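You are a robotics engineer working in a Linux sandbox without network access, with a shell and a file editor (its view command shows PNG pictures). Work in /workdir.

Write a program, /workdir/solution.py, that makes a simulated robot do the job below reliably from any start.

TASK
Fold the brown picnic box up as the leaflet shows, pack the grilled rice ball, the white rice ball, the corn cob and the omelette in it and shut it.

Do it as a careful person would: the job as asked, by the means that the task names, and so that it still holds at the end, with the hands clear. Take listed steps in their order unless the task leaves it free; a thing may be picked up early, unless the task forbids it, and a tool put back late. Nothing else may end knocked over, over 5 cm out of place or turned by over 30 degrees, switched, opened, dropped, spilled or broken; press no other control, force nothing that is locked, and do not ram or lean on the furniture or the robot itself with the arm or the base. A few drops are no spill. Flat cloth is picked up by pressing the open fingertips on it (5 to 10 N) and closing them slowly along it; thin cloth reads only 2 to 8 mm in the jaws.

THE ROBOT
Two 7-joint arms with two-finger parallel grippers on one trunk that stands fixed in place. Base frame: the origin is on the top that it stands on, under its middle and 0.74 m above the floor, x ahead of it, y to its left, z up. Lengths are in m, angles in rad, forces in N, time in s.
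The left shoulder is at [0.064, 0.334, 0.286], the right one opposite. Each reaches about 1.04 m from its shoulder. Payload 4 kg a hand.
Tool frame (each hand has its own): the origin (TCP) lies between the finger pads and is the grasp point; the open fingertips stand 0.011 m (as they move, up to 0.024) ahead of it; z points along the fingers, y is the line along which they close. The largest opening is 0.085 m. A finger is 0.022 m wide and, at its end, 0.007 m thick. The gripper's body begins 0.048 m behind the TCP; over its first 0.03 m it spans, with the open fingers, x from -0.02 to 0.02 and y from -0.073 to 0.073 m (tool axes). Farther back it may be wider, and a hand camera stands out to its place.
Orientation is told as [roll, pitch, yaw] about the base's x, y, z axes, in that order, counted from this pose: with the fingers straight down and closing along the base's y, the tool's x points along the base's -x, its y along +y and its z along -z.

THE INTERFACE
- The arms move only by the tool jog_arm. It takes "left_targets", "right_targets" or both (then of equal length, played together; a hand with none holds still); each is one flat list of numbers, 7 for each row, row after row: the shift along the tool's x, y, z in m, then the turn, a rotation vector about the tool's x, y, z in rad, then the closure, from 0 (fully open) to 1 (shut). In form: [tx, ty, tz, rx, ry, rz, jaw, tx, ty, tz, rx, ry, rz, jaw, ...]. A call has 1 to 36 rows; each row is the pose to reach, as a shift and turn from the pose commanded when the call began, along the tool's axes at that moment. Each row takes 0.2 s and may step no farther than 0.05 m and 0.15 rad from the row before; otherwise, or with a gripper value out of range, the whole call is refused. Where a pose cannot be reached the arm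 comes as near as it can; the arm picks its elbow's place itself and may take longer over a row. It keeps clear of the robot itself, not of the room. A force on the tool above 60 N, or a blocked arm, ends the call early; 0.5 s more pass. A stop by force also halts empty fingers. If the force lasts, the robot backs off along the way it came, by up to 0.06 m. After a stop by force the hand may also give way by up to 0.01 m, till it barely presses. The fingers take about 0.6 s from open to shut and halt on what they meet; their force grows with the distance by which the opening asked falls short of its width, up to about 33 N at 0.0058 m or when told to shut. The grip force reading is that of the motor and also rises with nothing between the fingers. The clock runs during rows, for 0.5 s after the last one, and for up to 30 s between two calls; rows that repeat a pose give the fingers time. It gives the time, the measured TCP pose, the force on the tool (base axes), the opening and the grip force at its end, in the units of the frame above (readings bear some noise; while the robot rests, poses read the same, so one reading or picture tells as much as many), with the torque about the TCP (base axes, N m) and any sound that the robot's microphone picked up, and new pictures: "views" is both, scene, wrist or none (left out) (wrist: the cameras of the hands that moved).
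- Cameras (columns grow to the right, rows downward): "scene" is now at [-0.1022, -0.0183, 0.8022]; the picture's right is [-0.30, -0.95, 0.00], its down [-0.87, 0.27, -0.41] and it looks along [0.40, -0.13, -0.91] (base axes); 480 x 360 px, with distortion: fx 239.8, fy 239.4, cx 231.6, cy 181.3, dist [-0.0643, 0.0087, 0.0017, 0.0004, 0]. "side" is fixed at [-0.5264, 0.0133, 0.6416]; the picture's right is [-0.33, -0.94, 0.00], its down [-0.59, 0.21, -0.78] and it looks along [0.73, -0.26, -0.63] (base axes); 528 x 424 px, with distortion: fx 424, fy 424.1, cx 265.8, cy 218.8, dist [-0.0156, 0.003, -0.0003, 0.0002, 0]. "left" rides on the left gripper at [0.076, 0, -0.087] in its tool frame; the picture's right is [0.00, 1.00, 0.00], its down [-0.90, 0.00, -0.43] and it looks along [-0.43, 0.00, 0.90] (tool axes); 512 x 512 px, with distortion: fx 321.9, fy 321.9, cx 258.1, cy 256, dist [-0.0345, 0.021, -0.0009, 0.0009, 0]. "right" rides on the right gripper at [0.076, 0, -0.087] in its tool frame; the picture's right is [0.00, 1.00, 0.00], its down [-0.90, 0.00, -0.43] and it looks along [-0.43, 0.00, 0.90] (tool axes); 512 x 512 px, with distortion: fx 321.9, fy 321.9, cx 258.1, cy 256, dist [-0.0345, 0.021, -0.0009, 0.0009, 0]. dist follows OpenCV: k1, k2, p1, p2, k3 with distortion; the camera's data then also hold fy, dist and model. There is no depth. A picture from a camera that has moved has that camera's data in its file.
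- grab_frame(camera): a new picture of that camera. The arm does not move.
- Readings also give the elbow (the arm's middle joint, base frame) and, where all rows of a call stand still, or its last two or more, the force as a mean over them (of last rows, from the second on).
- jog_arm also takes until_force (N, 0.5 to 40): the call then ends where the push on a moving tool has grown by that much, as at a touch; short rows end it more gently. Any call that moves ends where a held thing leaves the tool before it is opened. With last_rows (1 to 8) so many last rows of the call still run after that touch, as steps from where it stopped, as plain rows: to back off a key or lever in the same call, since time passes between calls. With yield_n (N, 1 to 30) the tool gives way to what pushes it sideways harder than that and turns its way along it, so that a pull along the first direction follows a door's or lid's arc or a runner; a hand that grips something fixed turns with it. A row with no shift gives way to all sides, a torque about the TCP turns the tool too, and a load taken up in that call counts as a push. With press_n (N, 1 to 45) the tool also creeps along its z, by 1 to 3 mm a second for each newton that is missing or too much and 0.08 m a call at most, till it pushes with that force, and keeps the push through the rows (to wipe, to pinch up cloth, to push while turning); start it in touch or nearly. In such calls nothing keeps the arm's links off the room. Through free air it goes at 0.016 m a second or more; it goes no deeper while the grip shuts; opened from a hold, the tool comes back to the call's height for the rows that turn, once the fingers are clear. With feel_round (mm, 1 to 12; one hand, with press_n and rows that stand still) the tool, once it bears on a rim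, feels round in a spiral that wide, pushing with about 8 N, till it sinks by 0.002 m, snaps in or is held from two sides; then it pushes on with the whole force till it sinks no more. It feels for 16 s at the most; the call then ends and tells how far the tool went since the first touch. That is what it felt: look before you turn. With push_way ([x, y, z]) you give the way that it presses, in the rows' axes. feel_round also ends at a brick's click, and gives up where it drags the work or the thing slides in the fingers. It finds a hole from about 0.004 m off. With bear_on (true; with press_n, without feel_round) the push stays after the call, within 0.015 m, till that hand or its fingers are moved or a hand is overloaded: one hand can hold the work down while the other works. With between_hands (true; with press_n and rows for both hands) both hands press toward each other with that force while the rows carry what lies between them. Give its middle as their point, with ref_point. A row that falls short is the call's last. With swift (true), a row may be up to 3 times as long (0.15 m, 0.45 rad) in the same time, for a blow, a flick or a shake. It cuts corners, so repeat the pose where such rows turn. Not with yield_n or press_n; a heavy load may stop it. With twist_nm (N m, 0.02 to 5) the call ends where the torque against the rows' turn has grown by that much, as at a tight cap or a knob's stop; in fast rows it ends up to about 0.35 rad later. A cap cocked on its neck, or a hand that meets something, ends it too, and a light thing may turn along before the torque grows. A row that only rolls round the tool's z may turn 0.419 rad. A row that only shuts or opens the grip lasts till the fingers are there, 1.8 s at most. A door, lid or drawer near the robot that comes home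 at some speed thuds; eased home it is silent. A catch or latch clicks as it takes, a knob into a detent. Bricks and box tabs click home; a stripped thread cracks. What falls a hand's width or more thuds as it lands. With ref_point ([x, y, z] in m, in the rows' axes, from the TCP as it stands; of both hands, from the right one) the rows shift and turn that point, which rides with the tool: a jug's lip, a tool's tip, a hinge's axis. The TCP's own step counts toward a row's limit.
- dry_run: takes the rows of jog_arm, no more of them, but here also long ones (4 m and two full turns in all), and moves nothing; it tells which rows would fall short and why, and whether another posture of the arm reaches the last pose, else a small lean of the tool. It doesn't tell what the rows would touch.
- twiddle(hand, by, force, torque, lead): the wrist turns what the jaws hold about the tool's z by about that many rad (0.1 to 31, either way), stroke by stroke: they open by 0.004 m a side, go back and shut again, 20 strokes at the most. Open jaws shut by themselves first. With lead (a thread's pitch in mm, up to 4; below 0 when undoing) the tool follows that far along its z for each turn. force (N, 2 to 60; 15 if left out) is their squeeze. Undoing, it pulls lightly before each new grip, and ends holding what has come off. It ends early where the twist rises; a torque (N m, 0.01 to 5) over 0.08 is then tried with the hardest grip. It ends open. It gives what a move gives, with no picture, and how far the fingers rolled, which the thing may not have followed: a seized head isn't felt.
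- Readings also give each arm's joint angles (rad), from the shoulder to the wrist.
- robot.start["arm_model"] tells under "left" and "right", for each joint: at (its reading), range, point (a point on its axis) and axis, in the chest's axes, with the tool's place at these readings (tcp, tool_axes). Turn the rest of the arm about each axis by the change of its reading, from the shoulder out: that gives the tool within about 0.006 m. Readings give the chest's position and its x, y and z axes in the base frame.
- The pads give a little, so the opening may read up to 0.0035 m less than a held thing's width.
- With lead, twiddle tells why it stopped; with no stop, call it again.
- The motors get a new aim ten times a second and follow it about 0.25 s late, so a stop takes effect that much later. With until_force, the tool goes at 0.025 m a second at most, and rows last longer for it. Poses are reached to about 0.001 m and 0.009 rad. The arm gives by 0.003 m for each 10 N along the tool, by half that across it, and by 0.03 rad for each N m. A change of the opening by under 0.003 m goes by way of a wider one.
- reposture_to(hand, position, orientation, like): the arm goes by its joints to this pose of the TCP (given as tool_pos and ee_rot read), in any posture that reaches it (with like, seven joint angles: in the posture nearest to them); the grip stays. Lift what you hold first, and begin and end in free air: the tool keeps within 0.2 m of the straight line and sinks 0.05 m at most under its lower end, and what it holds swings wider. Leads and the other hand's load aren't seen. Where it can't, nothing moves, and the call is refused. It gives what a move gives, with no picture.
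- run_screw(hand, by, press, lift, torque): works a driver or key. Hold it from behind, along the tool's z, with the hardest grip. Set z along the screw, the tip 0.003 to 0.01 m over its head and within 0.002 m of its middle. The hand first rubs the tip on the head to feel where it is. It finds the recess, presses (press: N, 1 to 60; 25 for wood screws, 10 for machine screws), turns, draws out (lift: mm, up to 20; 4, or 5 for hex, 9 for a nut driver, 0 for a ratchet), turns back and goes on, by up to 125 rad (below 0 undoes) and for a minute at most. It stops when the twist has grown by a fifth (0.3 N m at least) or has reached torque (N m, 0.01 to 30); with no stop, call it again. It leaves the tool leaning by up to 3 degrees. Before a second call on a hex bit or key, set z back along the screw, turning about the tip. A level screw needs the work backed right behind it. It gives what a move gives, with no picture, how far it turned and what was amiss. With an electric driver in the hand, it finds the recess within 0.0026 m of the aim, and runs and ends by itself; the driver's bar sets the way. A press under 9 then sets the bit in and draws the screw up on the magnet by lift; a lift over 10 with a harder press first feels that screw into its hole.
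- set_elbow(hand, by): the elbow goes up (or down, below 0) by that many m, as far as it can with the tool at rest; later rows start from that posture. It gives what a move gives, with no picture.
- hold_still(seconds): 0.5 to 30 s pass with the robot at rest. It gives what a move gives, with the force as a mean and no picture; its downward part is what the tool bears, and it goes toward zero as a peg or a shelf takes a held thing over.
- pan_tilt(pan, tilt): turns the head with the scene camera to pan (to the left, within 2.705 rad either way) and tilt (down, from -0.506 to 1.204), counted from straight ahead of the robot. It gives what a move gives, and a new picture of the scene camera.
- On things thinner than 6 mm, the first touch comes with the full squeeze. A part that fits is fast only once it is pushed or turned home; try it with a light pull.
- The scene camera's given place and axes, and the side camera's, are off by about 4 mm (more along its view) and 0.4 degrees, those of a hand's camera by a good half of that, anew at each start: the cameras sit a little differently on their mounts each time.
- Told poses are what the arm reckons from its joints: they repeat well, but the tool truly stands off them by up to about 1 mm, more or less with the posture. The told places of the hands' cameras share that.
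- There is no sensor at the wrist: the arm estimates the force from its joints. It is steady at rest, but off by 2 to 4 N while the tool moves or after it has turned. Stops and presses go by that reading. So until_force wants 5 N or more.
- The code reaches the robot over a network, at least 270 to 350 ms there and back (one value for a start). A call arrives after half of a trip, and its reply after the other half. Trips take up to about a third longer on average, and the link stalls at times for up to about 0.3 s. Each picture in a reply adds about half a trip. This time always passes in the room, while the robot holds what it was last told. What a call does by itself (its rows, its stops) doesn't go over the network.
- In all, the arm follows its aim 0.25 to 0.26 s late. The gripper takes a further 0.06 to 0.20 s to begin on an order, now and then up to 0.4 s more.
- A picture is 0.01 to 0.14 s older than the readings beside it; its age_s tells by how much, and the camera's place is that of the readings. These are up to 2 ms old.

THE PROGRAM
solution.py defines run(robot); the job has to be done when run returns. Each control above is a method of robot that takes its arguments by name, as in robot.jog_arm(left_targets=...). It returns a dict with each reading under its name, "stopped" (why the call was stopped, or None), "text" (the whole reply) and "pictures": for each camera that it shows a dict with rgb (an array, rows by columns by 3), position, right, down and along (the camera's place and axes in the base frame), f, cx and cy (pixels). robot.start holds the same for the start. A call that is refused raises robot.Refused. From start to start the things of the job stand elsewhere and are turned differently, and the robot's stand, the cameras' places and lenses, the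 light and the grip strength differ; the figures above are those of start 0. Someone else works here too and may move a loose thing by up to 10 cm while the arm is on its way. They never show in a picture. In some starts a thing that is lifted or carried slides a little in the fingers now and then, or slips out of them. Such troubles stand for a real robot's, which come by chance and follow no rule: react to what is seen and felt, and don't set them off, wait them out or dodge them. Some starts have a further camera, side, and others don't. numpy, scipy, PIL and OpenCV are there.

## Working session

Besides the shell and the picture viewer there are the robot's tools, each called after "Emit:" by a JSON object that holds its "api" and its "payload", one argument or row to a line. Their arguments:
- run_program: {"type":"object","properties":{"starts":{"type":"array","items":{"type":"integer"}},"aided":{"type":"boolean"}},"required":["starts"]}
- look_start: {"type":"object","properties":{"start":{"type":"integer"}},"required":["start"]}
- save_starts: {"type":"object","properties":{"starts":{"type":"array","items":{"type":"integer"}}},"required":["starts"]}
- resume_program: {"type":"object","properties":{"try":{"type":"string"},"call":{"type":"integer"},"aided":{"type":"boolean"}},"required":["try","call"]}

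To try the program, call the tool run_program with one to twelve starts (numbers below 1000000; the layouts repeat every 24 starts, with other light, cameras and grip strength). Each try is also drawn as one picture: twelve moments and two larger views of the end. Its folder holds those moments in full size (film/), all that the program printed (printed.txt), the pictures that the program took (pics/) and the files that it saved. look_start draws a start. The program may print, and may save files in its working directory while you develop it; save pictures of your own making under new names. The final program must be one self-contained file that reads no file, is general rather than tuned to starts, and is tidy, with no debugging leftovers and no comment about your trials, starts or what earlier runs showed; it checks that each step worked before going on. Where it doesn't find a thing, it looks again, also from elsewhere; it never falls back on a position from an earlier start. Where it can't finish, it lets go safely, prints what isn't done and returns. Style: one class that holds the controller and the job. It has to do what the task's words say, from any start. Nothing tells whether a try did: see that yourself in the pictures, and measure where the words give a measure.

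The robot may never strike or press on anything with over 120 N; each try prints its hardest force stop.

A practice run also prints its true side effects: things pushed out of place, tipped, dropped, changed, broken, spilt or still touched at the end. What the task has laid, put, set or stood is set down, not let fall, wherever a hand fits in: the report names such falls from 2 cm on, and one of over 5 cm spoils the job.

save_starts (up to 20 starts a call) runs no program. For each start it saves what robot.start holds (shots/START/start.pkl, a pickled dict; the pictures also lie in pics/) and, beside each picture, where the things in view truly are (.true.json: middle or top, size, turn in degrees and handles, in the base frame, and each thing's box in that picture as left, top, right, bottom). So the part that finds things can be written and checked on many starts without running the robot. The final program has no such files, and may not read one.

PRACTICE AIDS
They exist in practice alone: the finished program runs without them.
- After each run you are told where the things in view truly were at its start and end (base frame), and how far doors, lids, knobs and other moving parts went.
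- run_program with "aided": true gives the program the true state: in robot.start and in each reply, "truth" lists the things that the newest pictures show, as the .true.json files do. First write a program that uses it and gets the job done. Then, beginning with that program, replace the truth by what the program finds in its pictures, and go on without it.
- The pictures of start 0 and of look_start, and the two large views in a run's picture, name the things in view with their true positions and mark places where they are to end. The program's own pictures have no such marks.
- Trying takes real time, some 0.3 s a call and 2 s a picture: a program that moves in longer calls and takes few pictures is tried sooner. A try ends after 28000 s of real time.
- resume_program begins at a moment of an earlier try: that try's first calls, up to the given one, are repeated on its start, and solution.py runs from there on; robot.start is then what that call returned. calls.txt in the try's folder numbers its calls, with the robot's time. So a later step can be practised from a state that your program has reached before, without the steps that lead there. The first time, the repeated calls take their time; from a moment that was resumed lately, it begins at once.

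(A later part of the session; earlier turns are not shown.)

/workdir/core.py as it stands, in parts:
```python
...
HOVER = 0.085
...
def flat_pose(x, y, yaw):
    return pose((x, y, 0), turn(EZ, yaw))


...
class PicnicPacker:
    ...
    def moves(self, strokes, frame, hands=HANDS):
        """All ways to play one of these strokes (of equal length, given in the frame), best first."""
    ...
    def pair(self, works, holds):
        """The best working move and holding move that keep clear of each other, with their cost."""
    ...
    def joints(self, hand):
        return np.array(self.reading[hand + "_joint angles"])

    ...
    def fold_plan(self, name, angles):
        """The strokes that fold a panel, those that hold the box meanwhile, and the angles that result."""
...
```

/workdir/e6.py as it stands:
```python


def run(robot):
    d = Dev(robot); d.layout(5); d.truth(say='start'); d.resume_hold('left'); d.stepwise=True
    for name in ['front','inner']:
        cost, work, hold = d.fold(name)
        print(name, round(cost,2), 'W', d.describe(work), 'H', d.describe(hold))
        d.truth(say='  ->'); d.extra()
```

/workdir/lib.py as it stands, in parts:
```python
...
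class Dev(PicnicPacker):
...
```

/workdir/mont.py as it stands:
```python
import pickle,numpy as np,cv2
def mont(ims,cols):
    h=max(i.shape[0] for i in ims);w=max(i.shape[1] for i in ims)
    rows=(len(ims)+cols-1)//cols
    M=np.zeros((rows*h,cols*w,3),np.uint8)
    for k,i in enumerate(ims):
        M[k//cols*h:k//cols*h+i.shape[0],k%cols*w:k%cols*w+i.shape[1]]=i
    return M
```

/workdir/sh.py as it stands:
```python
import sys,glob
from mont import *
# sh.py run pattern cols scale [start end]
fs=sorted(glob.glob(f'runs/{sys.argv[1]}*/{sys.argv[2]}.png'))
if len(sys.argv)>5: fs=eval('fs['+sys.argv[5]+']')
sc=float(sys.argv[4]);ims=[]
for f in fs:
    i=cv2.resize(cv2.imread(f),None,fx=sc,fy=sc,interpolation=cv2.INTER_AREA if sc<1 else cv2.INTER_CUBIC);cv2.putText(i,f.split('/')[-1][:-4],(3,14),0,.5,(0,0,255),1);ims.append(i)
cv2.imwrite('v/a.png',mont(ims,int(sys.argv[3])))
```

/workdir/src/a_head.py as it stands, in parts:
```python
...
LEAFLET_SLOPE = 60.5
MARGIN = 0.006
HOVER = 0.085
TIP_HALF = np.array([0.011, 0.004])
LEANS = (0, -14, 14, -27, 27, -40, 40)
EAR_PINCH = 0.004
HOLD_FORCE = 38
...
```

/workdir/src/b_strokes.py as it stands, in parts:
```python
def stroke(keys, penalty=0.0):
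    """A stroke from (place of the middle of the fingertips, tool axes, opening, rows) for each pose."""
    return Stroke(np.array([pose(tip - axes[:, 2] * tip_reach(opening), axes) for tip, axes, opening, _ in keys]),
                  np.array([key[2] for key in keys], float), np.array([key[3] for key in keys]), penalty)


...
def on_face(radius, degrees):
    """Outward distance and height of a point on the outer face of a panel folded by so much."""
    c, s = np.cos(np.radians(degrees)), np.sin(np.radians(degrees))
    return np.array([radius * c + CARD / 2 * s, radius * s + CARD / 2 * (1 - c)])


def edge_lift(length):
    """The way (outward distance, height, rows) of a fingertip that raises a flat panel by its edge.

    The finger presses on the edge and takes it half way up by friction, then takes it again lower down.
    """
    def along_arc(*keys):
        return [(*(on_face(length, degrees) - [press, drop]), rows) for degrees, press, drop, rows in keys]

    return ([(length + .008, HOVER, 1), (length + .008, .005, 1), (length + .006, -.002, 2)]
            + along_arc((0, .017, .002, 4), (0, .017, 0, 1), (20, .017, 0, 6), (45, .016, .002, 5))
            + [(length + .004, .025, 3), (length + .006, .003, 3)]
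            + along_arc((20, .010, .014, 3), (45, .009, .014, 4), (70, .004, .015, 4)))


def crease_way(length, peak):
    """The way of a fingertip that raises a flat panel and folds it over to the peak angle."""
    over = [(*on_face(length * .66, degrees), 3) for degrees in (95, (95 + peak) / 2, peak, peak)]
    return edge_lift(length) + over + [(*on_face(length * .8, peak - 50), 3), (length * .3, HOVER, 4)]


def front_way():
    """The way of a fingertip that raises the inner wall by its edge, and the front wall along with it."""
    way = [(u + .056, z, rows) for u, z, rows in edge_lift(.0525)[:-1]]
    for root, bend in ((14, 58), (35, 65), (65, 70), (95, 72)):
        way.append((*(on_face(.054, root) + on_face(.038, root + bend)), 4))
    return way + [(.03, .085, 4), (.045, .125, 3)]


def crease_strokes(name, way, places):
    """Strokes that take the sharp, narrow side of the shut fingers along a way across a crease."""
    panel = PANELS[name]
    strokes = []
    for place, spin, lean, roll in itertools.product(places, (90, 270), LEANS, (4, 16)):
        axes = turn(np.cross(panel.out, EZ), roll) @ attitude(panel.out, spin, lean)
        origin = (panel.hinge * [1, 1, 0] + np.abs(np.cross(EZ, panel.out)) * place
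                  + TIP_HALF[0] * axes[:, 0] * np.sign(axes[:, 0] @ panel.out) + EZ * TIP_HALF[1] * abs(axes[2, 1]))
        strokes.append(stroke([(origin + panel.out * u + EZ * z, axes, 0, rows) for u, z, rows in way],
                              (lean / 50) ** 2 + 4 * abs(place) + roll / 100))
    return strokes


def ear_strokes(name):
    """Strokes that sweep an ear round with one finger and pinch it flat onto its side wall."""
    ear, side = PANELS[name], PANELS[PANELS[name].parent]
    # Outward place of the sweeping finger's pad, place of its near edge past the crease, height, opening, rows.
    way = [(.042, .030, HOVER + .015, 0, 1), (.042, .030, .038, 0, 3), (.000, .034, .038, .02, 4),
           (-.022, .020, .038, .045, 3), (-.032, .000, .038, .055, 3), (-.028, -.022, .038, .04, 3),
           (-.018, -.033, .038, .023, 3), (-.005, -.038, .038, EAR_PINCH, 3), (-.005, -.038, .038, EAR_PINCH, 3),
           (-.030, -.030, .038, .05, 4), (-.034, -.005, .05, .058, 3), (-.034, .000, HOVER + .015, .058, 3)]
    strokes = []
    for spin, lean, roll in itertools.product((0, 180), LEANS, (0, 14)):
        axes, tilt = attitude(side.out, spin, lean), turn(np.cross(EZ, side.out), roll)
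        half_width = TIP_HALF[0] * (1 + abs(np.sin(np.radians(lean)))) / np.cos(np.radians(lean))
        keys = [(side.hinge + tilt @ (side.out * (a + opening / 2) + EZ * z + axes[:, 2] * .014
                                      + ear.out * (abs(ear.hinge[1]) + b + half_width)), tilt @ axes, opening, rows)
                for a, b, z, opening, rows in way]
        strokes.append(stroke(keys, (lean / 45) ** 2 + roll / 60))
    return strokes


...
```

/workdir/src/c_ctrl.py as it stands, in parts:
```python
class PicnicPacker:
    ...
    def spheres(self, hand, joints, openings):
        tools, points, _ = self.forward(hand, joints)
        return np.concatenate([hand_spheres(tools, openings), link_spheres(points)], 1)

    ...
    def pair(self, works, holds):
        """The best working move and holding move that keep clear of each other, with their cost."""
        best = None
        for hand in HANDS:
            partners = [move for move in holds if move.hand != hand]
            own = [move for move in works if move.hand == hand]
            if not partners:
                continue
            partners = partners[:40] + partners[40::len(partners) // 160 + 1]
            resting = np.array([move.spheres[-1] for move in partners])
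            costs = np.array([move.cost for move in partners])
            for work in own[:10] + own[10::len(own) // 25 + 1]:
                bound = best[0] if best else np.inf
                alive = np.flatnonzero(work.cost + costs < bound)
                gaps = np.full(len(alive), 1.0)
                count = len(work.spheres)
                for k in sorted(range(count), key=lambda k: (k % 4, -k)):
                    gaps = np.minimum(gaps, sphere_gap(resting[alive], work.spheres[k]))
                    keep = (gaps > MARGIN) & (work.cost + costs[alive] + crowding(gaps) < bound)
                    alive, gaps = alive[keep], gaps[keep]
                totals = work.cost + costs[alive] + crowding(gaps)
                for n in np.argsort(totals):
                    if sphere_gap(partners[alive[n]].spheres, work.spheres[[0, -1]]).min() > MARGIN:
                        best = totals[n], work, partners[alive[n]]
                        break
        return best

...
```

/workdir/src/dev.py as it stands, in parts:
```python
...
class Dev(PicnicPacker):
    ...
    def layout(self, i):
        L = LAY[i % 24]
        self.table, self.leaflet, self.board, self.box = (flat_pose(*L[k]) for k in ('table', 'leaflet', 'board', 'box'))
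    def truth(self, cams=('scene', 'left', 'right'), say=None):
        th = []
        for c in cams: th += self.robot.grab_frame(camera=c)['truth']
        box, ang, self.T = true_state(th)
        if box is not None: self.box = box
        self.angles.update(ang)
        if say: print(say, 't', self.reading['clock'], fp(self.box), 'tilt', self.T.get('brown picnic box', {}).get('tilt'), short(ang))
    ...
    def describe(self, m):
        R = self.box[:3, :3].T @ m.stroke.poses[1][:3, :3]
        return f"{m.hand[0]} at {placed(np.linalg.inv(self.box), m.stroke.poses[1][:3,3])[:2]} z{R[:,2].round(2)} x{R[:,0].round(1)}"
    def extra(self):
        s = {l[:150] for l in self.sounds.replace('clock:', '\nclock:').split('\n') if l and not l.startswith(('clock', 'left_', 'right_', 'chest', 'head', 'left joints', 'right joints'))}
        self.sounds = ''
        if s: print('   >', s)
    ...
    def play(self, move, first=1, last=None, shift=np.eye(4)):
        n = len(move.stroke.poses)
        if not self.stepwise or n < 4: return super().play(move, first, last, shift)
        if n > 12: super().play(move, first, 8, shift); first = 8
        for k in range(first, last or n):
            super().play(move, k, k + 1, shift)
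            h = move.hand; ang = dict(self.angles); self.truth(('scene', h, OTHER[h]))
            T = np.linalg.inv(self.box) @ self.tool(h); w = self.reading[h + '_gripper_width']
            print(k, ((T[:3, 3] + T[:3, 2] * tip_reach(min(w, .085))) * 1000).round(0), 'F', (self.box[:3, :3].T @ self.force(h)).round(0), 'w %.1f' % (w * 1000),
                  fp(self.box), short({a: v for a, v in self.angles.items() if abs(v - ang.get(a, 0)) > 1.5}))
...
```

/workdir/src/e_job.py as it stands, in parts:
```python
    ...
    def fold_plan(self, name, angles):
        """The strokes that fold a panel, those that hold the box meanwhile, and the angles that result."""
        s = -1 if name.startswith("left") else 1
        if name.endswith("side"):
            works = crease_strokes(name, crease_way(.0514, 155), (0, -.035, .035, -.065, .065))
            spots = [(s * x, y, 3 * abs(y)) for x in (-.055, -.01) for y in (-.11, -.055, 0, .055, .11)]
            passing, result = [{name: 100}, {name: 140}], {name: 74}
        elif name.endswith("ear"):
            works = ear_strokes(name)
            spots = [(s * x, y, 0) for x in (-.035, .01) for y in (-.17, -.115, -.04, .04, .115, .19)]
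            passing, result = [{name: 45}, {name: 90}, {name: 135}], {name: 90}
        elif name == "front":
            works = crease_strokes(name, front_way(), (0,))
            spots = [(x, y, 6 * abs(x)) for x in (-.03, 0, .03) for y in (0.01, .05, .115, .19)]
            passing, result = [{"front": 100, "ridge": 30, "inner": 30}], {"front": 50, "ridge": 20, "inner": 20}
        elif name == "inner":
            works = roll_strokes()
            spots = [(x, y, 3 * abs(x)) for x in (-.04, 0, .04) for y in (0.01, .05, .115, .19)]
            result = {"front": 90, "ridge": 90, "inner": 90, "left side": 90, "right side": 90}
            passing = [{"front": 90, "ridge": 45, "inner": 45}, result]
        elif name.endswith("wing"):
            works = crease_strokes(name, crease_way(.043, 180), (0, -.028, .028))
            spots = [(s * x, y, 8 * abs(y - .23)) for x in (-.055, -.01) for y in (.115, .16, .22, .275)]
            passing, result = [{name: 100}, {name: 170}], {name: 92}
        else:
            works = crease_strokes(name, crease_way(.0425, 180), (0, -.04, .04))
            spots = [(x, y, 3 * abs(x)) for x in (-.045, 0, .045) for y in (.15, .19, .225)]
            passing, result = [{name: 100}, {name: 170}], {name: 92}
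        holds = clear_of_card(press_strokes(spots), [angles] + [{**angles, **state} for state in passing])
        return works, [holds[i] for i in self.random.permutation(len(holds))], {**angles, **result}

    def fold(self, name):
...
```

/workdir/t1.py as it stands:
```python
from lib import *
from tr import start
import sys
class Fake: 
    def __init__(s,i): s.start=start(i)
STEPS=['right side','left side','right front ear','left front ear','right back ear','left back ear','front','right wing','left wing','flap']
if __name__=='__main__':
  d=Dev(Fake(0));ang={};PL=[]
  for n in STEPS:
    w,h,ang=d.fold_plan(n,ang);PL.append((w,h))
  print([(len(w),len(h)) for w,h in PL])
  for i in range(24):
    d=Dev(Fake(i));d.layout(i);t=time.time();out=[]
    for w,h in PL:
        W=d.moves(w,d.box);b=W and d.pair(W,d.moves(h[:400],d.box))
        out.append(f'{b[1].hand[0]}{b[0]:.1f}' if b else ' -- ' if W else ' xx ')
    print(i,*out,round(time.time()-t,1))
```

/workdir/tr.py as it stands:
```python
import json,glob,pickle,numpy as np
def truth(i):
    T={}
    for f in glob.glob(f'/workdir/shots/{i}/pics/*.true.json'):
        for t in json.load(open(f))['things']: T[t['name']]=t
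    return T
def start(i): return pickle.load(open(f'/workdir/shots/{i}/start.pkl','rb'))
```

Emit:
{"api": "resume_program", "payload": {
  "try": "016_start5",
  "call": 116,
  "aided": true
}}

```text
start 5: the program crashed; ended at 385 s after 102 calls; force stops 0; side effects: picnic inner is still touched; picnic back is still touched; picture: runs/018_start5/film.png
truly, at the start (base frame, m): brown picnic box middle [0.32, -0.366, 0.002], turned 67.0 degrees; grilled rice ball middle [0.591, -0.538, 0.025], turned 5.0 degrees; brown picnic box inside top [0.318, -0.365, 0.003], turned 67.0 degrees; white rice ball middle [0.662, -0.392, 0.025], turned -33.0 degrees; corn cob middle [0.626, -0.469, 0.026], turned -25.0 degrees; omelette middle [0.693, -0.322, 0.023], turned -19.0 degrees; leaflet middle [0.484, -0.069, 0.133], turned -47.0 degrees; brown picnic box inner wall middle [0.476, -0.431, 0.002], turned to -0.0 degrees (shut 90.0, open 0.0); brown picnic box wall top middle [0.45, -0.42, 0.002], turned to -0.0 degrees (shut 90.0, open 0.0); brown picnic box left front ear middle [0.38, -0.513, 0.002], turned to -0.0 degrees (shut 90.0, open 0.0); brown picnic box front wall middle [0.423, -0.409, 0.002], turned to -0.0 degrees (shut 90.0, open 0.0); pale serving board middle [0.642, -0.433, 0.006], turned -25.0 degrees; brown picnic box left side middle [0.276, -0.469, 0.002], turned to 0.0 degrees (shut 90.0, open 0.0); brown picnic box right front ear middle [0.467, -0.306, 0.002], turned to -0.0 degrees (shut 90.0, open 0.0); brown picnic box right side middle [0.363, -0.262, 0.002], turned to 0.0 degrees (shut 90.0, open 0.0); brown picnic box left back ear middle [0.173, -0.426, 0.002], turned to 0.0 degrees (shut 90.0, open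 0.0)
truly, at the end (base frame, m): brown picnic box middle [0.322, -0.387, 0.002], turned 65.0 degrees; grilled rice ball middle [0.591, -0.538, 0.025], turned 5.0 degrees; brown picnic box inside top [0.321, -0.387, 0.003], turned 65.0 degrees; white rice ball middle [0.662, -0.392, 0.025], turned -33.0 degrees; corn cob middle [0.626, -0.469, 0.026], turned -25.0 degrees; omelette middle [0.693, -0.322, 0.023], turned -19.0 degrees; brown picnic box back wall middle [0.221, -0.34, 0.002], turned to 0.0 degrees (shut 90.0, open 0.0); brown picnic box inner wall middle [0.393, -0.42, 0.07], turned to 66.2 degrees (shut 90.0, open 0.0); brown picnic box wall top middle [0.412, -0.43, 0.055], turned to 7.8 degrees (shut 90.0, open 0.0); brown picnic box right back ear middle [0.276, -0.289, 0.036], turned to 89.9 degrees (shut 90.0, open 0.0); brown picnic box front wall middle [0.406, -0.427, 0.026], turned to 76.1 degrees (shut 90.0, open 0.0); brown picnic box left back ear middle [0.218, -0.414, 0.036], turned to 90.4 degrees (shut 90.0, open 0.0); brown picnic box right front ear middle [0.427, -0.361, 0.036], turned to 88.9 degrees (shut 90.0, open 0.0); brown picnic box left front ear middle [0.369, -0.485, 0.036], turned to 89.8 degrees (shut 90.0, open 0.0); brown picnic box lid middle [0.124, -0.294, 0.002], turned to -0.0 degrees (shut 90.0, open 0.0); brown picnic box right lid wing middle [0.156, -0.217, 0.021], turned to 85.1 degrees (shut 90.0, open 0.0)
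truly, parts that move: brown picnic box inner wall turns from 90 (shut) to 0 (open) degrees: -0 at the start, -0 to 85.3 on the way, 66.2 at the end; brown picnic box wall top turns from 90 (shut) to 0 (open) degrees: -0 at the start, -0 to 15.6 on the way, 7.8 at the end; brown picnic box left front ear turns from 90 (shut) to 0 (open) degrees: -0 at the start, -0 to 111.4 on the way, 89.8 at the end; brown picnic box front wall turns from 90 (shut) to 0 (open) degrees: -0 at the start, -0.1 to 95.7 on the way, 76.1 at the end; brown picnic box left side turns from 90 (shut) to 0 (open) degrees: 0 at the start, 0 to 68.9 on the way, 68.9 at the end; brown picnic box right front ear turns from 90 (shut) to 0 (open) degrees: -0 at the start, -0 to 113.5 on the way, 88.9 at the end; brown picnic box right side turns from 90 (shut) to 0 (open) degrees: 0 at the start, 0 to 76.2 on the way, 76.2 at the end; brown picnic box left back ear turns from 90 (shut) to 0 (open) degrees: 0 at the start, 0 to 90.7 on the way, 90.4 at the end
1 [   3. -165.   52.] F [ 3. -8.  1.] w 0.0 (320.6,-384.0,65.0) front=12 inner=53 ridge=14
12 [   4. -140.   73.] F [ 4. -8.  2.] w 0.0 (320.1,-383.9,64.8) back=4 front=20 inner=70
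13 [  4. -96.  81.] F [ 3. -6.  2.] w 0.0 (320.6,-384.0,64.9) front=61 inner=64 ridge=12
14 [  4. -57.  69.] F [ 3. -6.  4.] w 0.0 (320.6,-384.2,64.9) front=91 lfe=111 rfe=114 rs=68
15 [   3. -126.   86.] F [ 4. -4.  2.] w 0.0 (320.7,-384.3,65.0) front=54 inner=40 lfe=90 ridge=5 rfe=89
16 [   4. -141.  126.] F [ 5. -3.  2.] w 0.0 (320.9,-384.6,64.8) front=47 inner=38
front 0.19 W r at [ 0.003 -0.212] z[-0.   -0.07 -1.  ] x[-0.  -1.   0.1] H l at [0.011 0.112] z[-0.27  0.16 -0.95] x[ 0.7 -0.7 -0.3]
  -> t 310.4 (320.9,-384.7,64.8) tilt 0 front=47 inner=38 lbe=90 ridge=4 rbe=90 rfe=89 rs=68 rw=85
1 [   3. -154.   75.] F [ 3. -2.  2.] w 20.1 (321.8,-385.9,64.7) 
2 [   4. -104.   78.] F [ 3. -3.  2.] w 39.4 (321.9,-386.8,64.8) front=81 inner=46 ridge=6
3 [  4. -86.  70.] F [ 1. -2.  6.] w 60.9 (322.0,-386.8,64.7) front=96 inner=55 lfe=108 ridge=8 rfe=109
4 [  4. -77.  53.] F [ 3. -2.  8.] w 63.9 (322.1,-386.8,64.8) front=88 inner=66 lfe=101 ridge=11 rfe=103 rs=71
5 [  4. -71.  38.] F [ 1. -2.  6.] w 47.3 (322.0,-387.0,64.7) front=95 inner=61 lfe=108 ridge=9 rfe=110
6 [  4. -74.  37.] F [ 2. -2. 23.] w 41.5 (322.1,-387.0,64.7) front=90 inner=71 lfe=101 ridge=6 rfe=103
7 [  4. -77.  34.] F [ 1.  5. 29.] w 42.5 (322.1,-387.0,64.7) front=85 inner=78 lfe=96 rfe=97
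8 [  4. -80.  32.] F [ 1. -0. 22.] w 42.5 (322.2,-387.1,64.7) front=82 inner=82 lfe=93 rfe=95
9 [  4. -84.  31.] F [ 1. -4. 17.] w 42.2 (322.3,-387.4,64.9) front=80 inner=85 lfe=90 rfe=93 rs=76
Traceback (most recent call last):
  File "solution.py", line 786, in run
    cost, work, hold = d.fold(name)
                       ~~~~~~^^^^^^
  File "solution.py", line 710, in fold
    self.play(work, shift=shift)
    ~~~~~~~~~^^^^^^^^^^^^^^^^^^^
  File "solution.py", line 774, in play
    super().play(move, k, k + 1, shift)
    ~~~~~~~~~~~~^^^^^^^^^^^^^^^^^^^^^^^
  File "solution.py", line 646, in play
    raise Trouble(f"the {move.hand} hand was stopped ({stopped})")
<run_path>.Trouble: the right hand was stopped (stopped in row 4 (right hand): the held thing left the tool; the commanded pose is now the measured one)
```

```bash
cd /workdir && python3 sh.py 018 'pics/*right' 4 .7 '-8:'
```

```text
(no output)
```

View /workdir/v/a.png

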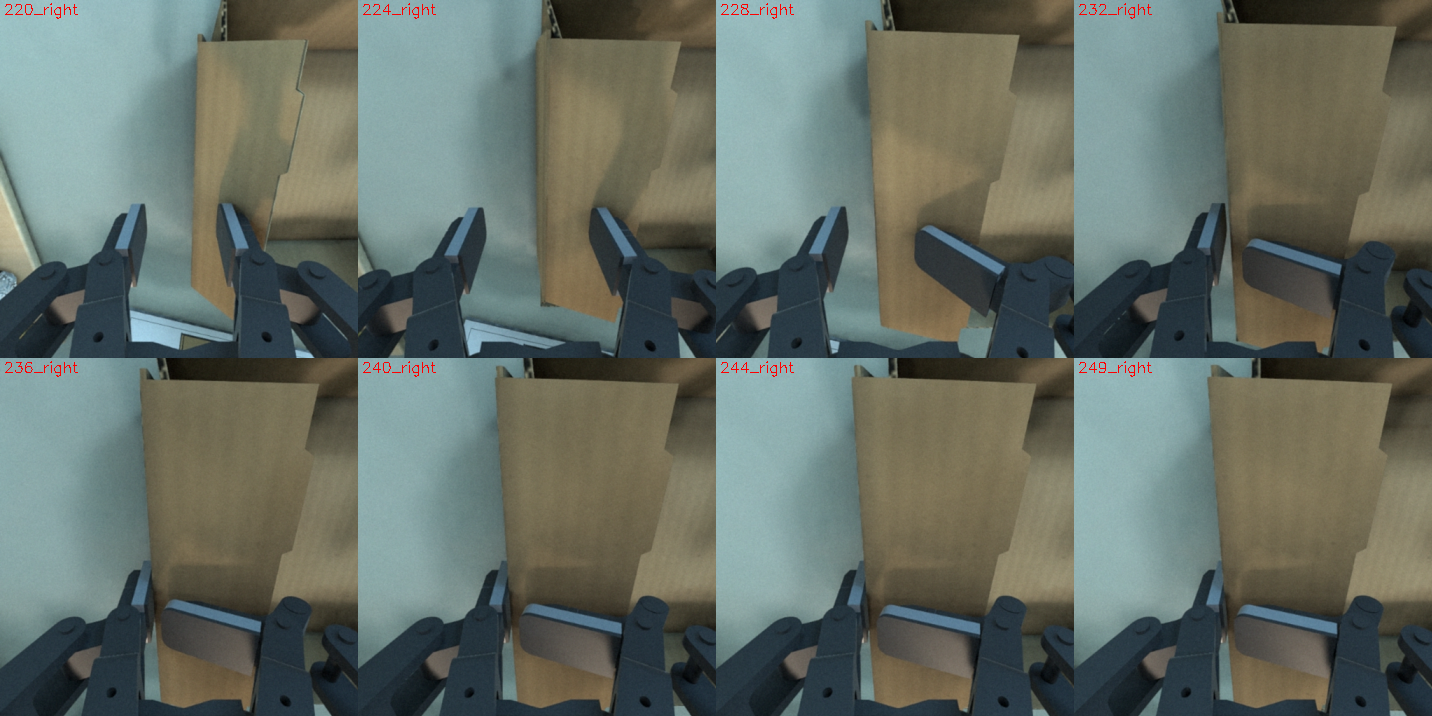

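```bash
cd /workdir
python3 - <<'EOF'
p='/workdir/src/b_strokes.py'; s=open(p).read()
a=s.index('def front_way'); b=s.index('def crease_strokes')
s=s[:a]+'''def front_way():
    """The way of a fingertip that raises the front wall by the inner wall and rolls that over the ears."""
    way = [(u + .056, z, rows) for u, z, rows in edge_lift(.0525)[:-1]]
    for root, bend in ((14, 58), (35, 65), (65, 70), (88, 75)):
        way.append((*(on_face(.054, root) + on_face(.04, root + bend)), 4))
    way += [(-.05, .053, 3), (-.056, .04, 3), (-.052, .028, 3), (-.04, .021, 3), (-.028, .018, 3), (-.016, .018, 3)]
    return way + [(-.05, .02, 3), (-.055, HOVER, 3)]


'''+s[b:]
open(p,'w').write(s)
p='/workdir/src/dev.py'; s=open(p).read()
s=s.replace("if n > 12: super().play(move, first, 8, shift); first = 8","if self.stepwise > 1: super().play(move, first, self.stepwise, shift); first = self.stepwise")
open(p,'w').write(s)
EOF
sed -i "s/\['front','inner'\]/['front']/; s/d.stepwise=True/d.stepwise=13/" e6.py; ./mk e6.py
```

```text
(no output)
```

Emit:
{"api": "resume_program", "payload": {
  "try": "016_start5",
  "call": 116,
  "aided": true
}}

```text
start 5: the program crashed; ended at 300 s after 30 calls; force stops 1, the hardest at 60 N; side effects: picnic inner is still touched; picnic back is still touched; picture: runs/019_start5/film.png
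truly, at the start (base frame, m): brown picnic box middle [0.32, -0.366, 0.002], turned 67.0 degrees; grilled rice ball middle [0.591, -0.538, 0.025], turned 5.0 degrees; brown picnic box inside top [0.318, -0.365, 0.003], turned 67.0 degrees; white rice ball middle [0.662, -0.392, 0.025], turned -33.0 degrees; corn cob middle [0.626, -0.469, 0.026], turned -25.0 degrees; omelette middle [0.693, -0.322, 0.023], turned -19.0 degrees; leaflet middle [0.484, -0.069, 0.133], turned -47.0 degrees; brown picnic box inner wall middle [0.476, -0.431, 0.002], turned to -0.0 degrees (shut 90.0, open 0.0); brown picnic box wall top middle [0.45, -0.42, 0.002], turned to -0.0 degrees (shut 90.0, open 0.0); brown picnic box left front ear middle [0.38, -0.513, 0.002], turned to -0.0 degrees (shut 90.0, open 0.0); brown picnic box front wall middle [0.423, -0.409, 0.002], turned to -0.0 degrees (shut 90.0, open 0.0); pale serving board middle [0.642, -0.433, 0.006], turned -25.0 degrees; brown picnic box left side middle [0.276, -0.469, 0.002], turned to 0.0 degrees (shut 90.0, open 0.0); brown picnic box right front ear middle [0.467, -0.306, 0.002], turned to -0.0 degrees (shut 90.0, open 0.0); brown picnic box right side middle [0.363, -0.262, 0.002], turned to 0.0 degrees (shut 90.0, open 0.0); brown picnic box left back ear middle [0.173, -0.426, 0.002], turned to 0.0 degrees (shut 90.0, open 0.0)
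truly, at the end (base frame, m): brown picnic box middle [0.319, -0.385, 0.002], turned 65.0 degrees; grilled rice ball middle [0.591, -0.538, 0.025], turned 5.0 degrees; brown picnic box inside top [0.318, -0.384, 0.003], turned 65.0 degrees; white rice ball middle [0.662, -0.392, 0.025], turned -33.0 degrees; corn cob middle [0.626, -0.469, 0.026], turned -25.0 degrees; omelette middle [0.693, -0.322, 0.023], turned -19.0 degrees; brown picnic box inner wall middle [0.367, -0.407, 0.061], turned to 62.5 degrees (shut 90.0, open 0.0); brown picnic box back wall middle [0.218, -0.337, 0.002], turned to 0.0 degrees (shut 90.0, open 0.0); brown picnic box wall top middle [0.39, -0.418, 0.055], turned to 14.2 degrees (shut 90.0, open 0.0); brown picnic box right back ear middle [0.273, -0.289, 0.034], turned to 90.0 degrees (shut 90.0, open 0.0); brown picnic box front wall middle [0.395, -0.42, 0.027], turned to 97.4 degrees (shut 90.0, open 0.0); brown picnic box left back ear middle [0.216, -0.41, 0.034], turned to 90.5 degrees (shut 90.0, open 0.0); brown picnic box right front ear middle [0.41, -0.351, 0.033], turned to 121.7 degrees (shut 90.0, open 0.0); brown picnic box left front ear middle [0.35, -0.477, 0.033], turned to 122.7 degrees (shut 90.0, open 0.0); brown picnic box lid middle [0.121, -0.291, 0.002], turned to -0.0 degrees (shut 90.0, open 0.0); brown picnic box right side middle [0.359, -0.3, 0.026], turned to 73.3 degrees (shut 90.0, open 0.0)
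truly, parts that move: brown picnic box inner wall turns from 90 (shut) to 0 (open) degrees: -0 at the start, -0 to 68.2 on the way, 62.5 at the end; brown picnic box wall top turns from 90 (shut) to 0 (open) degrees: -0 at the start, -0 to 14.6 on the way, 14.2 at the end; brown picnic box left front ear turns from 90 (shut) to 0 (open) degrees: -0 at the start, -0 to 122.7 on the way, 122.7 at the end; brown picnic box front wall turns from 90 (shut) to 0 (open) degrees: -0 at the start, -0 to 98.4 on the way, 97.4 at the end; brown picnic box left side turns from 90 (shut) to 0 (open) degrees: 0 at the start, 0 to 67.7 on the way, 67.7 at the end; brown picnic box right front ear turns from 90 (shut) to 0 (open) degrees: -0 at the start, -0 to 124.4 on the way, 121.7 at the end; brown picnic box right side turns from 90 (shut) to 0 (open) degrees: 0 at the start, 0 to 73.3 on the way, 73.3 at the end; brown picnic box left back ear turns from 90 (shut) to 0 (open) degrees: 0 at the start, 0 to 90.7 on the way, 90.5 at the end
start t 256.3 (322.3,-381.0,64.5) tilt 0 flap=47 lbe=91 lfe=90 ls=68 rbe=90 rs=66 rw=85
13 [  5. -95.  82.] F [ 3. -4.  3.] w 0.0 (319.6,-384.9,64.7) front=67 inner=59 ridge=9
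14 [  5. -63.  73.] F [ 4. -5.  7.] w 0.0 (319.7,-384.9,64.8) front=89 inner=62 lfe=104 rfe=106
15 [  6. -52.  64.] F [ -1. -11.  30.] w 0.0 (319.6,-385.0,64.7) front=98 lfe=122 ridge=15 rfe=124 rs=72
Traceback (most recent call last):
  File "solution.py", line 787, in run
    cost, work, hold = d.fold(name)
                       ~~~~~~^^^^^^
  File "solution.py", line 711, in fold
    self.play(work, shift=shift)
    ~~~~~~~~~^^^^^^^^^^^^^^^^^^^
  File "solution.py", line 775, in play
    super().play(move, k, k + 1, shift)
    ~~~~~~~~~~~~^^^^^^^^^^^^^^^^^^^^^^^
  File "solution.py", line 647, in play
    raise Trouble(f"the {move.hand} hand was stopped ({stopped})")
<run_path>.Trouble: the right hand was stopped (stopped in row 3 (right hand): the force on the tool passed its limit at 60 N (the readings are from after the stop); the commanded pose is now the measured one)
```

```bash
cd /workdir
python3 - <<'EOF'
p='/workdir/src/b_strokes.py'; s=open(p).read()
a=s.index('def crease_way'); b=s.index('def front_way')
s=s[:a]+'''def crease_way(length):
    """The way of a fingertip that raises a flat panel and presses it right over, to spring back square."""
    radius = length * .7
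    over = [(*on_face(radius, degrees), 3) for degrees in (95, 125, 155)] + [(-radius - .004, -.002, 3)] * 2
    return edge_lift(length) + over + [(*on_face(radius, 135), 3), (0, radius, 3), (.008, HOVER, 4)]


'''+s[b:]
s=s.replace("along_arc((0, .017, .002, 4), (0, .017, 0, 1), (20, .017, 0, 6), (45, .016, .002, 5))","along_arc((0, .015, .002, 4), (0, .015, 0, 1), (20, .016, 0, 6), (45, .016, .002, 5))")
open(p,'w').write(s)
p='/workdir/src/e_job.py'; s=open(p).read()
s=s.replace("(.0514, 155)","(.0514)").replace("(.043, 180)","(.043)").replace("(.0425, 180), (0, -.04, .04)","(.0425), (0, .02)")
s=s.replace("for y in (0.01, .05, .115, .19)]\n            passing, result = [{\"front\": 100","for y in (0.04, .07)]\n            passing, result = [{\"front\": 100")
open(p,'w').write(s)
p='/workdir/src/a_head.py'; s=open(p).read()
s=s.replace("EAR_PINCH = 0.004","EAR_PINCH = 0.011"); open(p,'w').write(s)
EOF
cat > e5.py <<'EOF'


def run(robot):
    d = Dev(robot); d.layout(5); d.truth(say='start')
    for name in ['right side','left side','right wing','flap','right front ear','left front ear','right back ear','left back ear','front']:
        d.stepwise={'right side':14,'front':13}.get(name,0)
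        try:
            cost, work, hold = d.fold(name)
        except Trouble as e:
            print('TROUBLE', name, e); d.extra(); continue
        d.truth(say=name); d.extra()
EOF
./mk e5.py
```

```text
(no output)
```

Emit:
{"api": "run_program", "payload": {
  "starts": [5],
  "aided": true
}}

```text
start 5: the program ran to its end; ended at 349 s after 188 calls; force stops 1, the hardest at 71 N; side effects: picnic is still touched; picnic lid is still touched; picnic flap is still touched; picture: runs/020_start5/film.png
truly, at the start (base frame, m): brown picnic box middle [0.32, -0.366, 0.002], turned 67.0 degrees; grilled rice ball middle [0.591, -0.538, 0.025], turned 5.0 degrees; brown picnic box inside top [0.318, -0.365, 0.003], turned 67.0 degrees; white rice ball middle [0.662, -0.392, 0.025], turned -33.0 degrees; corn cob middle [0.626, -0.469, 0.026], turned -25.0 degrees; omelette middle [0.693, -0.322, 0.023], turned -19.0 degrees; leaflet middle [0.484, -0.069, 0.133], turned -47.0 degrees; brown picnic box inner wall middle [0.476, -0.431, 0.002], turned to -0.0 degrees (shut 90.0, open 0.0); brown picnic box wall top middle [0.45, -0.42, 0.002], turned to -0.0 degrees (shut 90.0, open 0.0); brown picnic box left front ear middle [0.38, -0.513, 0.002], turned to -0.0 degrees (shut 90.0, open 0.0); brown picnic box front wall middle [0.423, -0.409, 0.002], turned to -0.0 degrees (shut 90.0, open 0.0); pale serving board middle [0.642, -0.433, 0.006], turned -25.0 degrees; brown picnic box left side middle [0.276, -0.469, 0.002], turned to 0.0 degrees (shut 90.0, open 0.0); brown picnic box right front ear middle [0.467, -0.306, 0.002], turned to -0.0 degrees (shut 90.0, open 0.0); brown picnic box right side middle [0.363, -0.262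, 0.002], turned to 0.0 degrees (shut 90.0, open 0.0); brown picnic box left back ear middle [0.173, -0.426, 0.002], turned to 0.0 degrees (shut 90.0, open 0.0)
truly, at the end (base frame, m): brown picnic box middle [-0.131, -0.433, -0.092], turned -56.0 degrees; grilled rice ball middle [0.591, -0.538, 0.025], turned 5.0 degrees; brown picnic box inside top [-0.131, -0.433, -0.09], turned -56.0 degrees; white rice ball middle [0.662, -0.392, 0.025], turned -33.0 degrees; corn cob middle [0.626, -0.469, 0.026], turned -25.0 degrees; omelette middle [0.693, -0.322, 0.023], turned -19.0 degrees; brown picnic box back wall middle [-0.053, -0.385, -0.027], turned to -5.0 degrees (shut 90.0, open 0.0); brown picnic box left back ear middle [-0.128, -0.307, -0.005], turned to -37.5 degrees (shut 90.0, open 0.0); brown picnic box right back ear middle [-0.013, -0.486, -0.015], turned to -42.4 degrees (shut 90.0, open 0.0); brown picnic box left side middle [-0.193, -0.367, -0.066], turned to 79.8 degrees (shut 90.0, open 0.0); brown picnic box right side middle [-0.095, -0.513, -0.076], turned to 92.2 degrees (shut 90.0, open 0.0); brown picnic box lid middle [0.031, -0.331, 0.01], turned to -14.0 degrees (shut 90.0, open 0.0); brown picnic box right lid wing middle [0.076, -0.403, 0.025], turned to 85.9 degrees (shut 90.0, open 0.0); brown picnic box left lid wing middle [-0.023, -0.245, 0.018], turned to 0.6 degrees (shut 90.0, open 0.0); brown picnic box front wall middle [-0.208, -0.48, -0.158], turned to -0.3 degrees (shut 90.0, open 0.0); brown picnic box left front ear middle [-0.275, -0.4, -0.132], turned to -28.6 degrees (shut 90.0, open 0.0)
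truly, parts that move: brown picnic box inner wall turns from 90 (shut) to 0 (open) degrees: -0 at the start, -0 to 0.1 on the way, 0.1 at the end; brown picnic box wall top turns from 90 (shut) to 0 (open) degrees: -0 at the start, -0 to 0.1 on the way, 0.1 at the end; brown picnic box left front ear turns from 90 (shut) to 0 (open) degrees: -0 at the start, -37 to 0.1 on the way, -28.6 at the end; brown picnic box front wall turns from 90 (shut) to 0 (open) degrees: -0 at the start, -0.3 to 0.6 on the way, -0.3 at the end; brown picnic box left side turns from 90 (shut) to 0 (open) degrees: 0 at the start, 0 to 82.2 on the way, 79.8 at the end; brown picnic box right front ear turns from 90 (shut) to 0 (open) degrees: -0 at the start, -78.5 to -0 on the way, -41.9 at the end; brown picnic box right side turns from 90 (shut) to 0 (open) degrees: 0 at the start, 0 to 161 on the way, 92.2 at the end; brown picnic box left back ear turns from 90 (shut) to 0 (open) degrees: 0 at the start, -37.5 to 0.1 on the way, -37.5 at the end
 27.] F [ 8. -3.  9.] w 0.0 (319.2,-369.4,68.1) rbe=-9 rfe=-9 rs=139
15 [67. -2. 21.] F [21.  5. 30.] w 0.0 (319.2,-369.4,68.2) rbe=-78 rfe=-78 rs=161
16 [64. -2. 15.] F [14. -0. 21.] w 0.0 (319.2,-369.8,68.3) 
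17 [78. -0. 29.] F [ 3. -5. -0.] w 0.0 (319.2,-369.7,68.3) rbe=-43 rfe=-43 rs=128
18 [102.  -0.  38.] F [ 1. -5. -0.] w 0.0 (319.2,-369.8,68.3) rs=93
19 [109.  -1.  87.] F [ 4. -5. -1.] w 0.0 (319.2,-369.8,68.3) 
right side t 74.1 (319.2,-369.8,68.3) tilt 0 rbe=-43 rfe=-43 rs=93
left side t 122.2 (325.2,-369.8,69.7) tilt 0 lbe=-37 lfe=-37 ls=82 rbe=-43 rfe=-43 rs=93
right wing t 153.8 (322.0,-367.9,70.8) tilt 0 lbe=-37 lfe=-36 ls=82 rbe=-43 rs=93 rw=90
TROUBLE flap the left hand was stopped (stopped in row 15 (left hand): the force on the tool passed its limit at 71 N (the readings are from after the stop); the commanded pose is now the measured one)
   > {'stops so far: 1, the hardest at 71 N', 'stopped in row 15 (left hand): the force on the tool passed its limit at 71 N (the readings are from after the stop); the commanded pose is now the me'}
TROUBLE right front ear the left hand was stopped (out of reach)
   > {"left hand out of reach, approached as far as the arm can: row 7 (row 7: the arm would meet the robot's body; short by 0.016 m and 0.14 rad)", 'stops so far: 1, the hardest at 71 N'}
TROUBLE left front ear the right arm would not move (it found no way there; nothing moved)
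right back ear t 251.2 (-149.8,-418.0,-63.1) tilt 27 back=-4 lbe=-29 lfe=-28 ls=81 rbe=-42 rs=92 rw=86
   > {'stops so far: 1, the hardest at 71 N'}
left back ear t 282.3 (-138.8,-439.1,-56.5) tilt 29 back=-4 lbe=-38 lfe=-28 ls=80 lid=-7 rfe=-42
   > {'stops so far: 1, the hardest at 71 N'}
13 [   3. -105.   82.] F [0. 1. 0.] w 0.0 (-138.9,-438.9,-58.2) lid=-14
14 [  3. -73.  72.] F [0. 1. 1.] w 0.0 (-138.9,-438.9,-58.2) 
15 [  2. -57.  55.] F [1. 1. 0.] w 0.0 (-138.9,-438.9,-58.2) 
16 [  2. -51.  41.] F [1. 1. 0.] w 0.0 (-138.9,-438.9,-58.2) 
17 [  2. -55.  30.] F [-0.  2.  1.] w 0.0 (-138.9,-438.8,-58.1) 
18 [  1. -68.  22.] F [-1.  2.  1.] w 0.0 (-138.3,-438.9,-56.9) 
19 [  0. -80.  20.] F [-0.  1.  1.] w 0.0 (-138.3,-438.9,-56.9) 
20 [ -0. -92.  20.] F [-0.  1.  1.] w 0.0 (-138.3,-438.9,-56.9) 
21 [  1. -58.  22.] F [-1.  1.  0.] w 0.0 (-138.3,-438.9,-56.9) 
22 [  3. -53.  87.] F [0. 2. 0.] w 0.0 (-138.9,-438.8,-58.1) 
front t 345.5 (-138.9,-438.8,-58.1) tilt 37 back=-5 lbe=-38 lfe=-29 ls=80 lid=-14 rbe=-42 rs=92 rw=86
   > {'stops so far: 1, the hardest at 71 N'}
```

View /workdir/runs/020_start5/film.png

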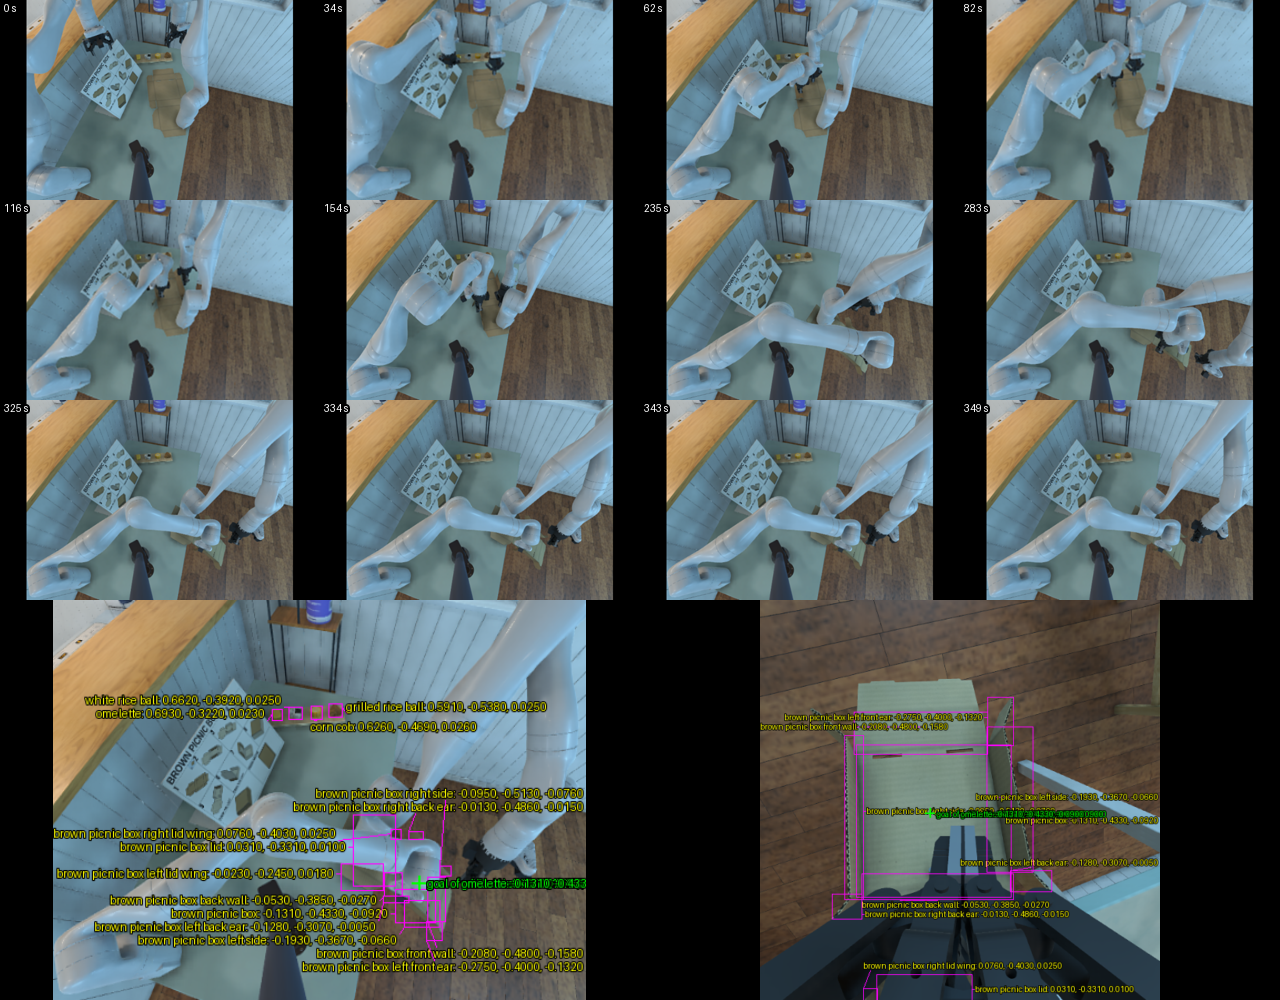

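```bash
cd /workdir && cat > t2.py <<'EOF'
from t1 import *
d=Dev(Fake(5));d.layout(5);d.box=flat_pose(.322,-.3679,70.8)
w,h,_=d.fold_plan('flap',{'left side':82,'right side':93,'right wing':90})
W=d.moves(w,d.box)
b=d.pair(W,d.moves(h[:1000],d.box));print(b[0],d.describe(b[1]),d.describe(b[2]))
print(b[1].joints[[0,3,6]]); print(b[1].stroke.rows)
EOF
python3 t2.py; sed -n 70,85p runs/020*/calls.txt
```

```text
1.7938751963288695 r at [0.035 0.361] z[-0.64  0.05 -0.76] x[-0.  -1.  -0.1] l at [0.004 0.144] z[-0.15  0.27 -0.95] x[-1.  -0.   0.2]
[[ 1.446  0.543 -0.093  2.34  -0.249  0.936 -1.634]
 [ 1.389  0.832 -0.069  2.371 -0.242  0.629 -1.517]
 [ 1.367  0.725 -0.044  2.384 -0.205  0.726 -1.517]]
[1 1 2 4 1 6 5 3 3 3 4 4 3 3 3 3 3 3 3 4]
70 147.4 s jog_arm
71 153.8 s jog_arm
72 154.2 s grab_frame
73 154.8 s grab_frame
74 155.3 s grab_frame
75 157.9 s jog_arm
76 160.2 s reposture_to
77 162.3 s reposture_to
78 164.8 s reposture_to
79 167.5 s reposture_to
80 169.4 s reposture_to
81 171.2 s reposture_to
82 171.6 s grab_frame
83 173.4 s jog_arm
84 175.1 s jog_arm
85 183.1 s jog_arm
```

```bash
cd /workdir
python3 - <<'EOF'
p='/workdir/src/b_strokes.py'; s=open(p).read()
s=s.replace("way = [(.042, .030, HOVER + .015, 0, 1), (.042, .030, .038, 0, 3), (.000, .034, .038, .02, 4),","way = [(.058, .022, HOVER + .015, 0, 1), (.058, .022, .038, 0, 3), (.025, .028, .038, 0, 2), (.000, .034, .038, .02, 3),")
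open(p,'w').write(s)
p='/workdir/src/a_head.py'; s=open(p).read()
s=s.replace("EAR_PINCH = 0.011","EAR_PINCH = 0.004").replace("MARGIN = 0.006","MARGIN = 0.006\nARM_MARGIN = 0.02"); open(p,'w').write(s)
p='/workdir/src/c_ctrl.py'; s=open(p).read()
s=s.replace("keep = (gaps > MARGIN)","keep = (gaps > ARM_MARGIN)").replace("work.spheres[[0, -1]]).min() > MARGIN","work.spheres[[0, -1]]).min() > ARM_MARGIN"); open(p,'w').write(s)
EOF
cat > e5.py <<'EOF'


def run(robot):
    d = Dev(robot); d.layout(5); d.truth(say='start')
    for name in ['right side','left side','right front ear','left front ear','right back ear','left back ear','front']:
        d.stepwise={'front':13}.get(name,0)
        cost, work, hold = d.fold(name)
        d.truth(say=name); d.extra()
EOF
./mk e5.py
```

```text
(no output)
```

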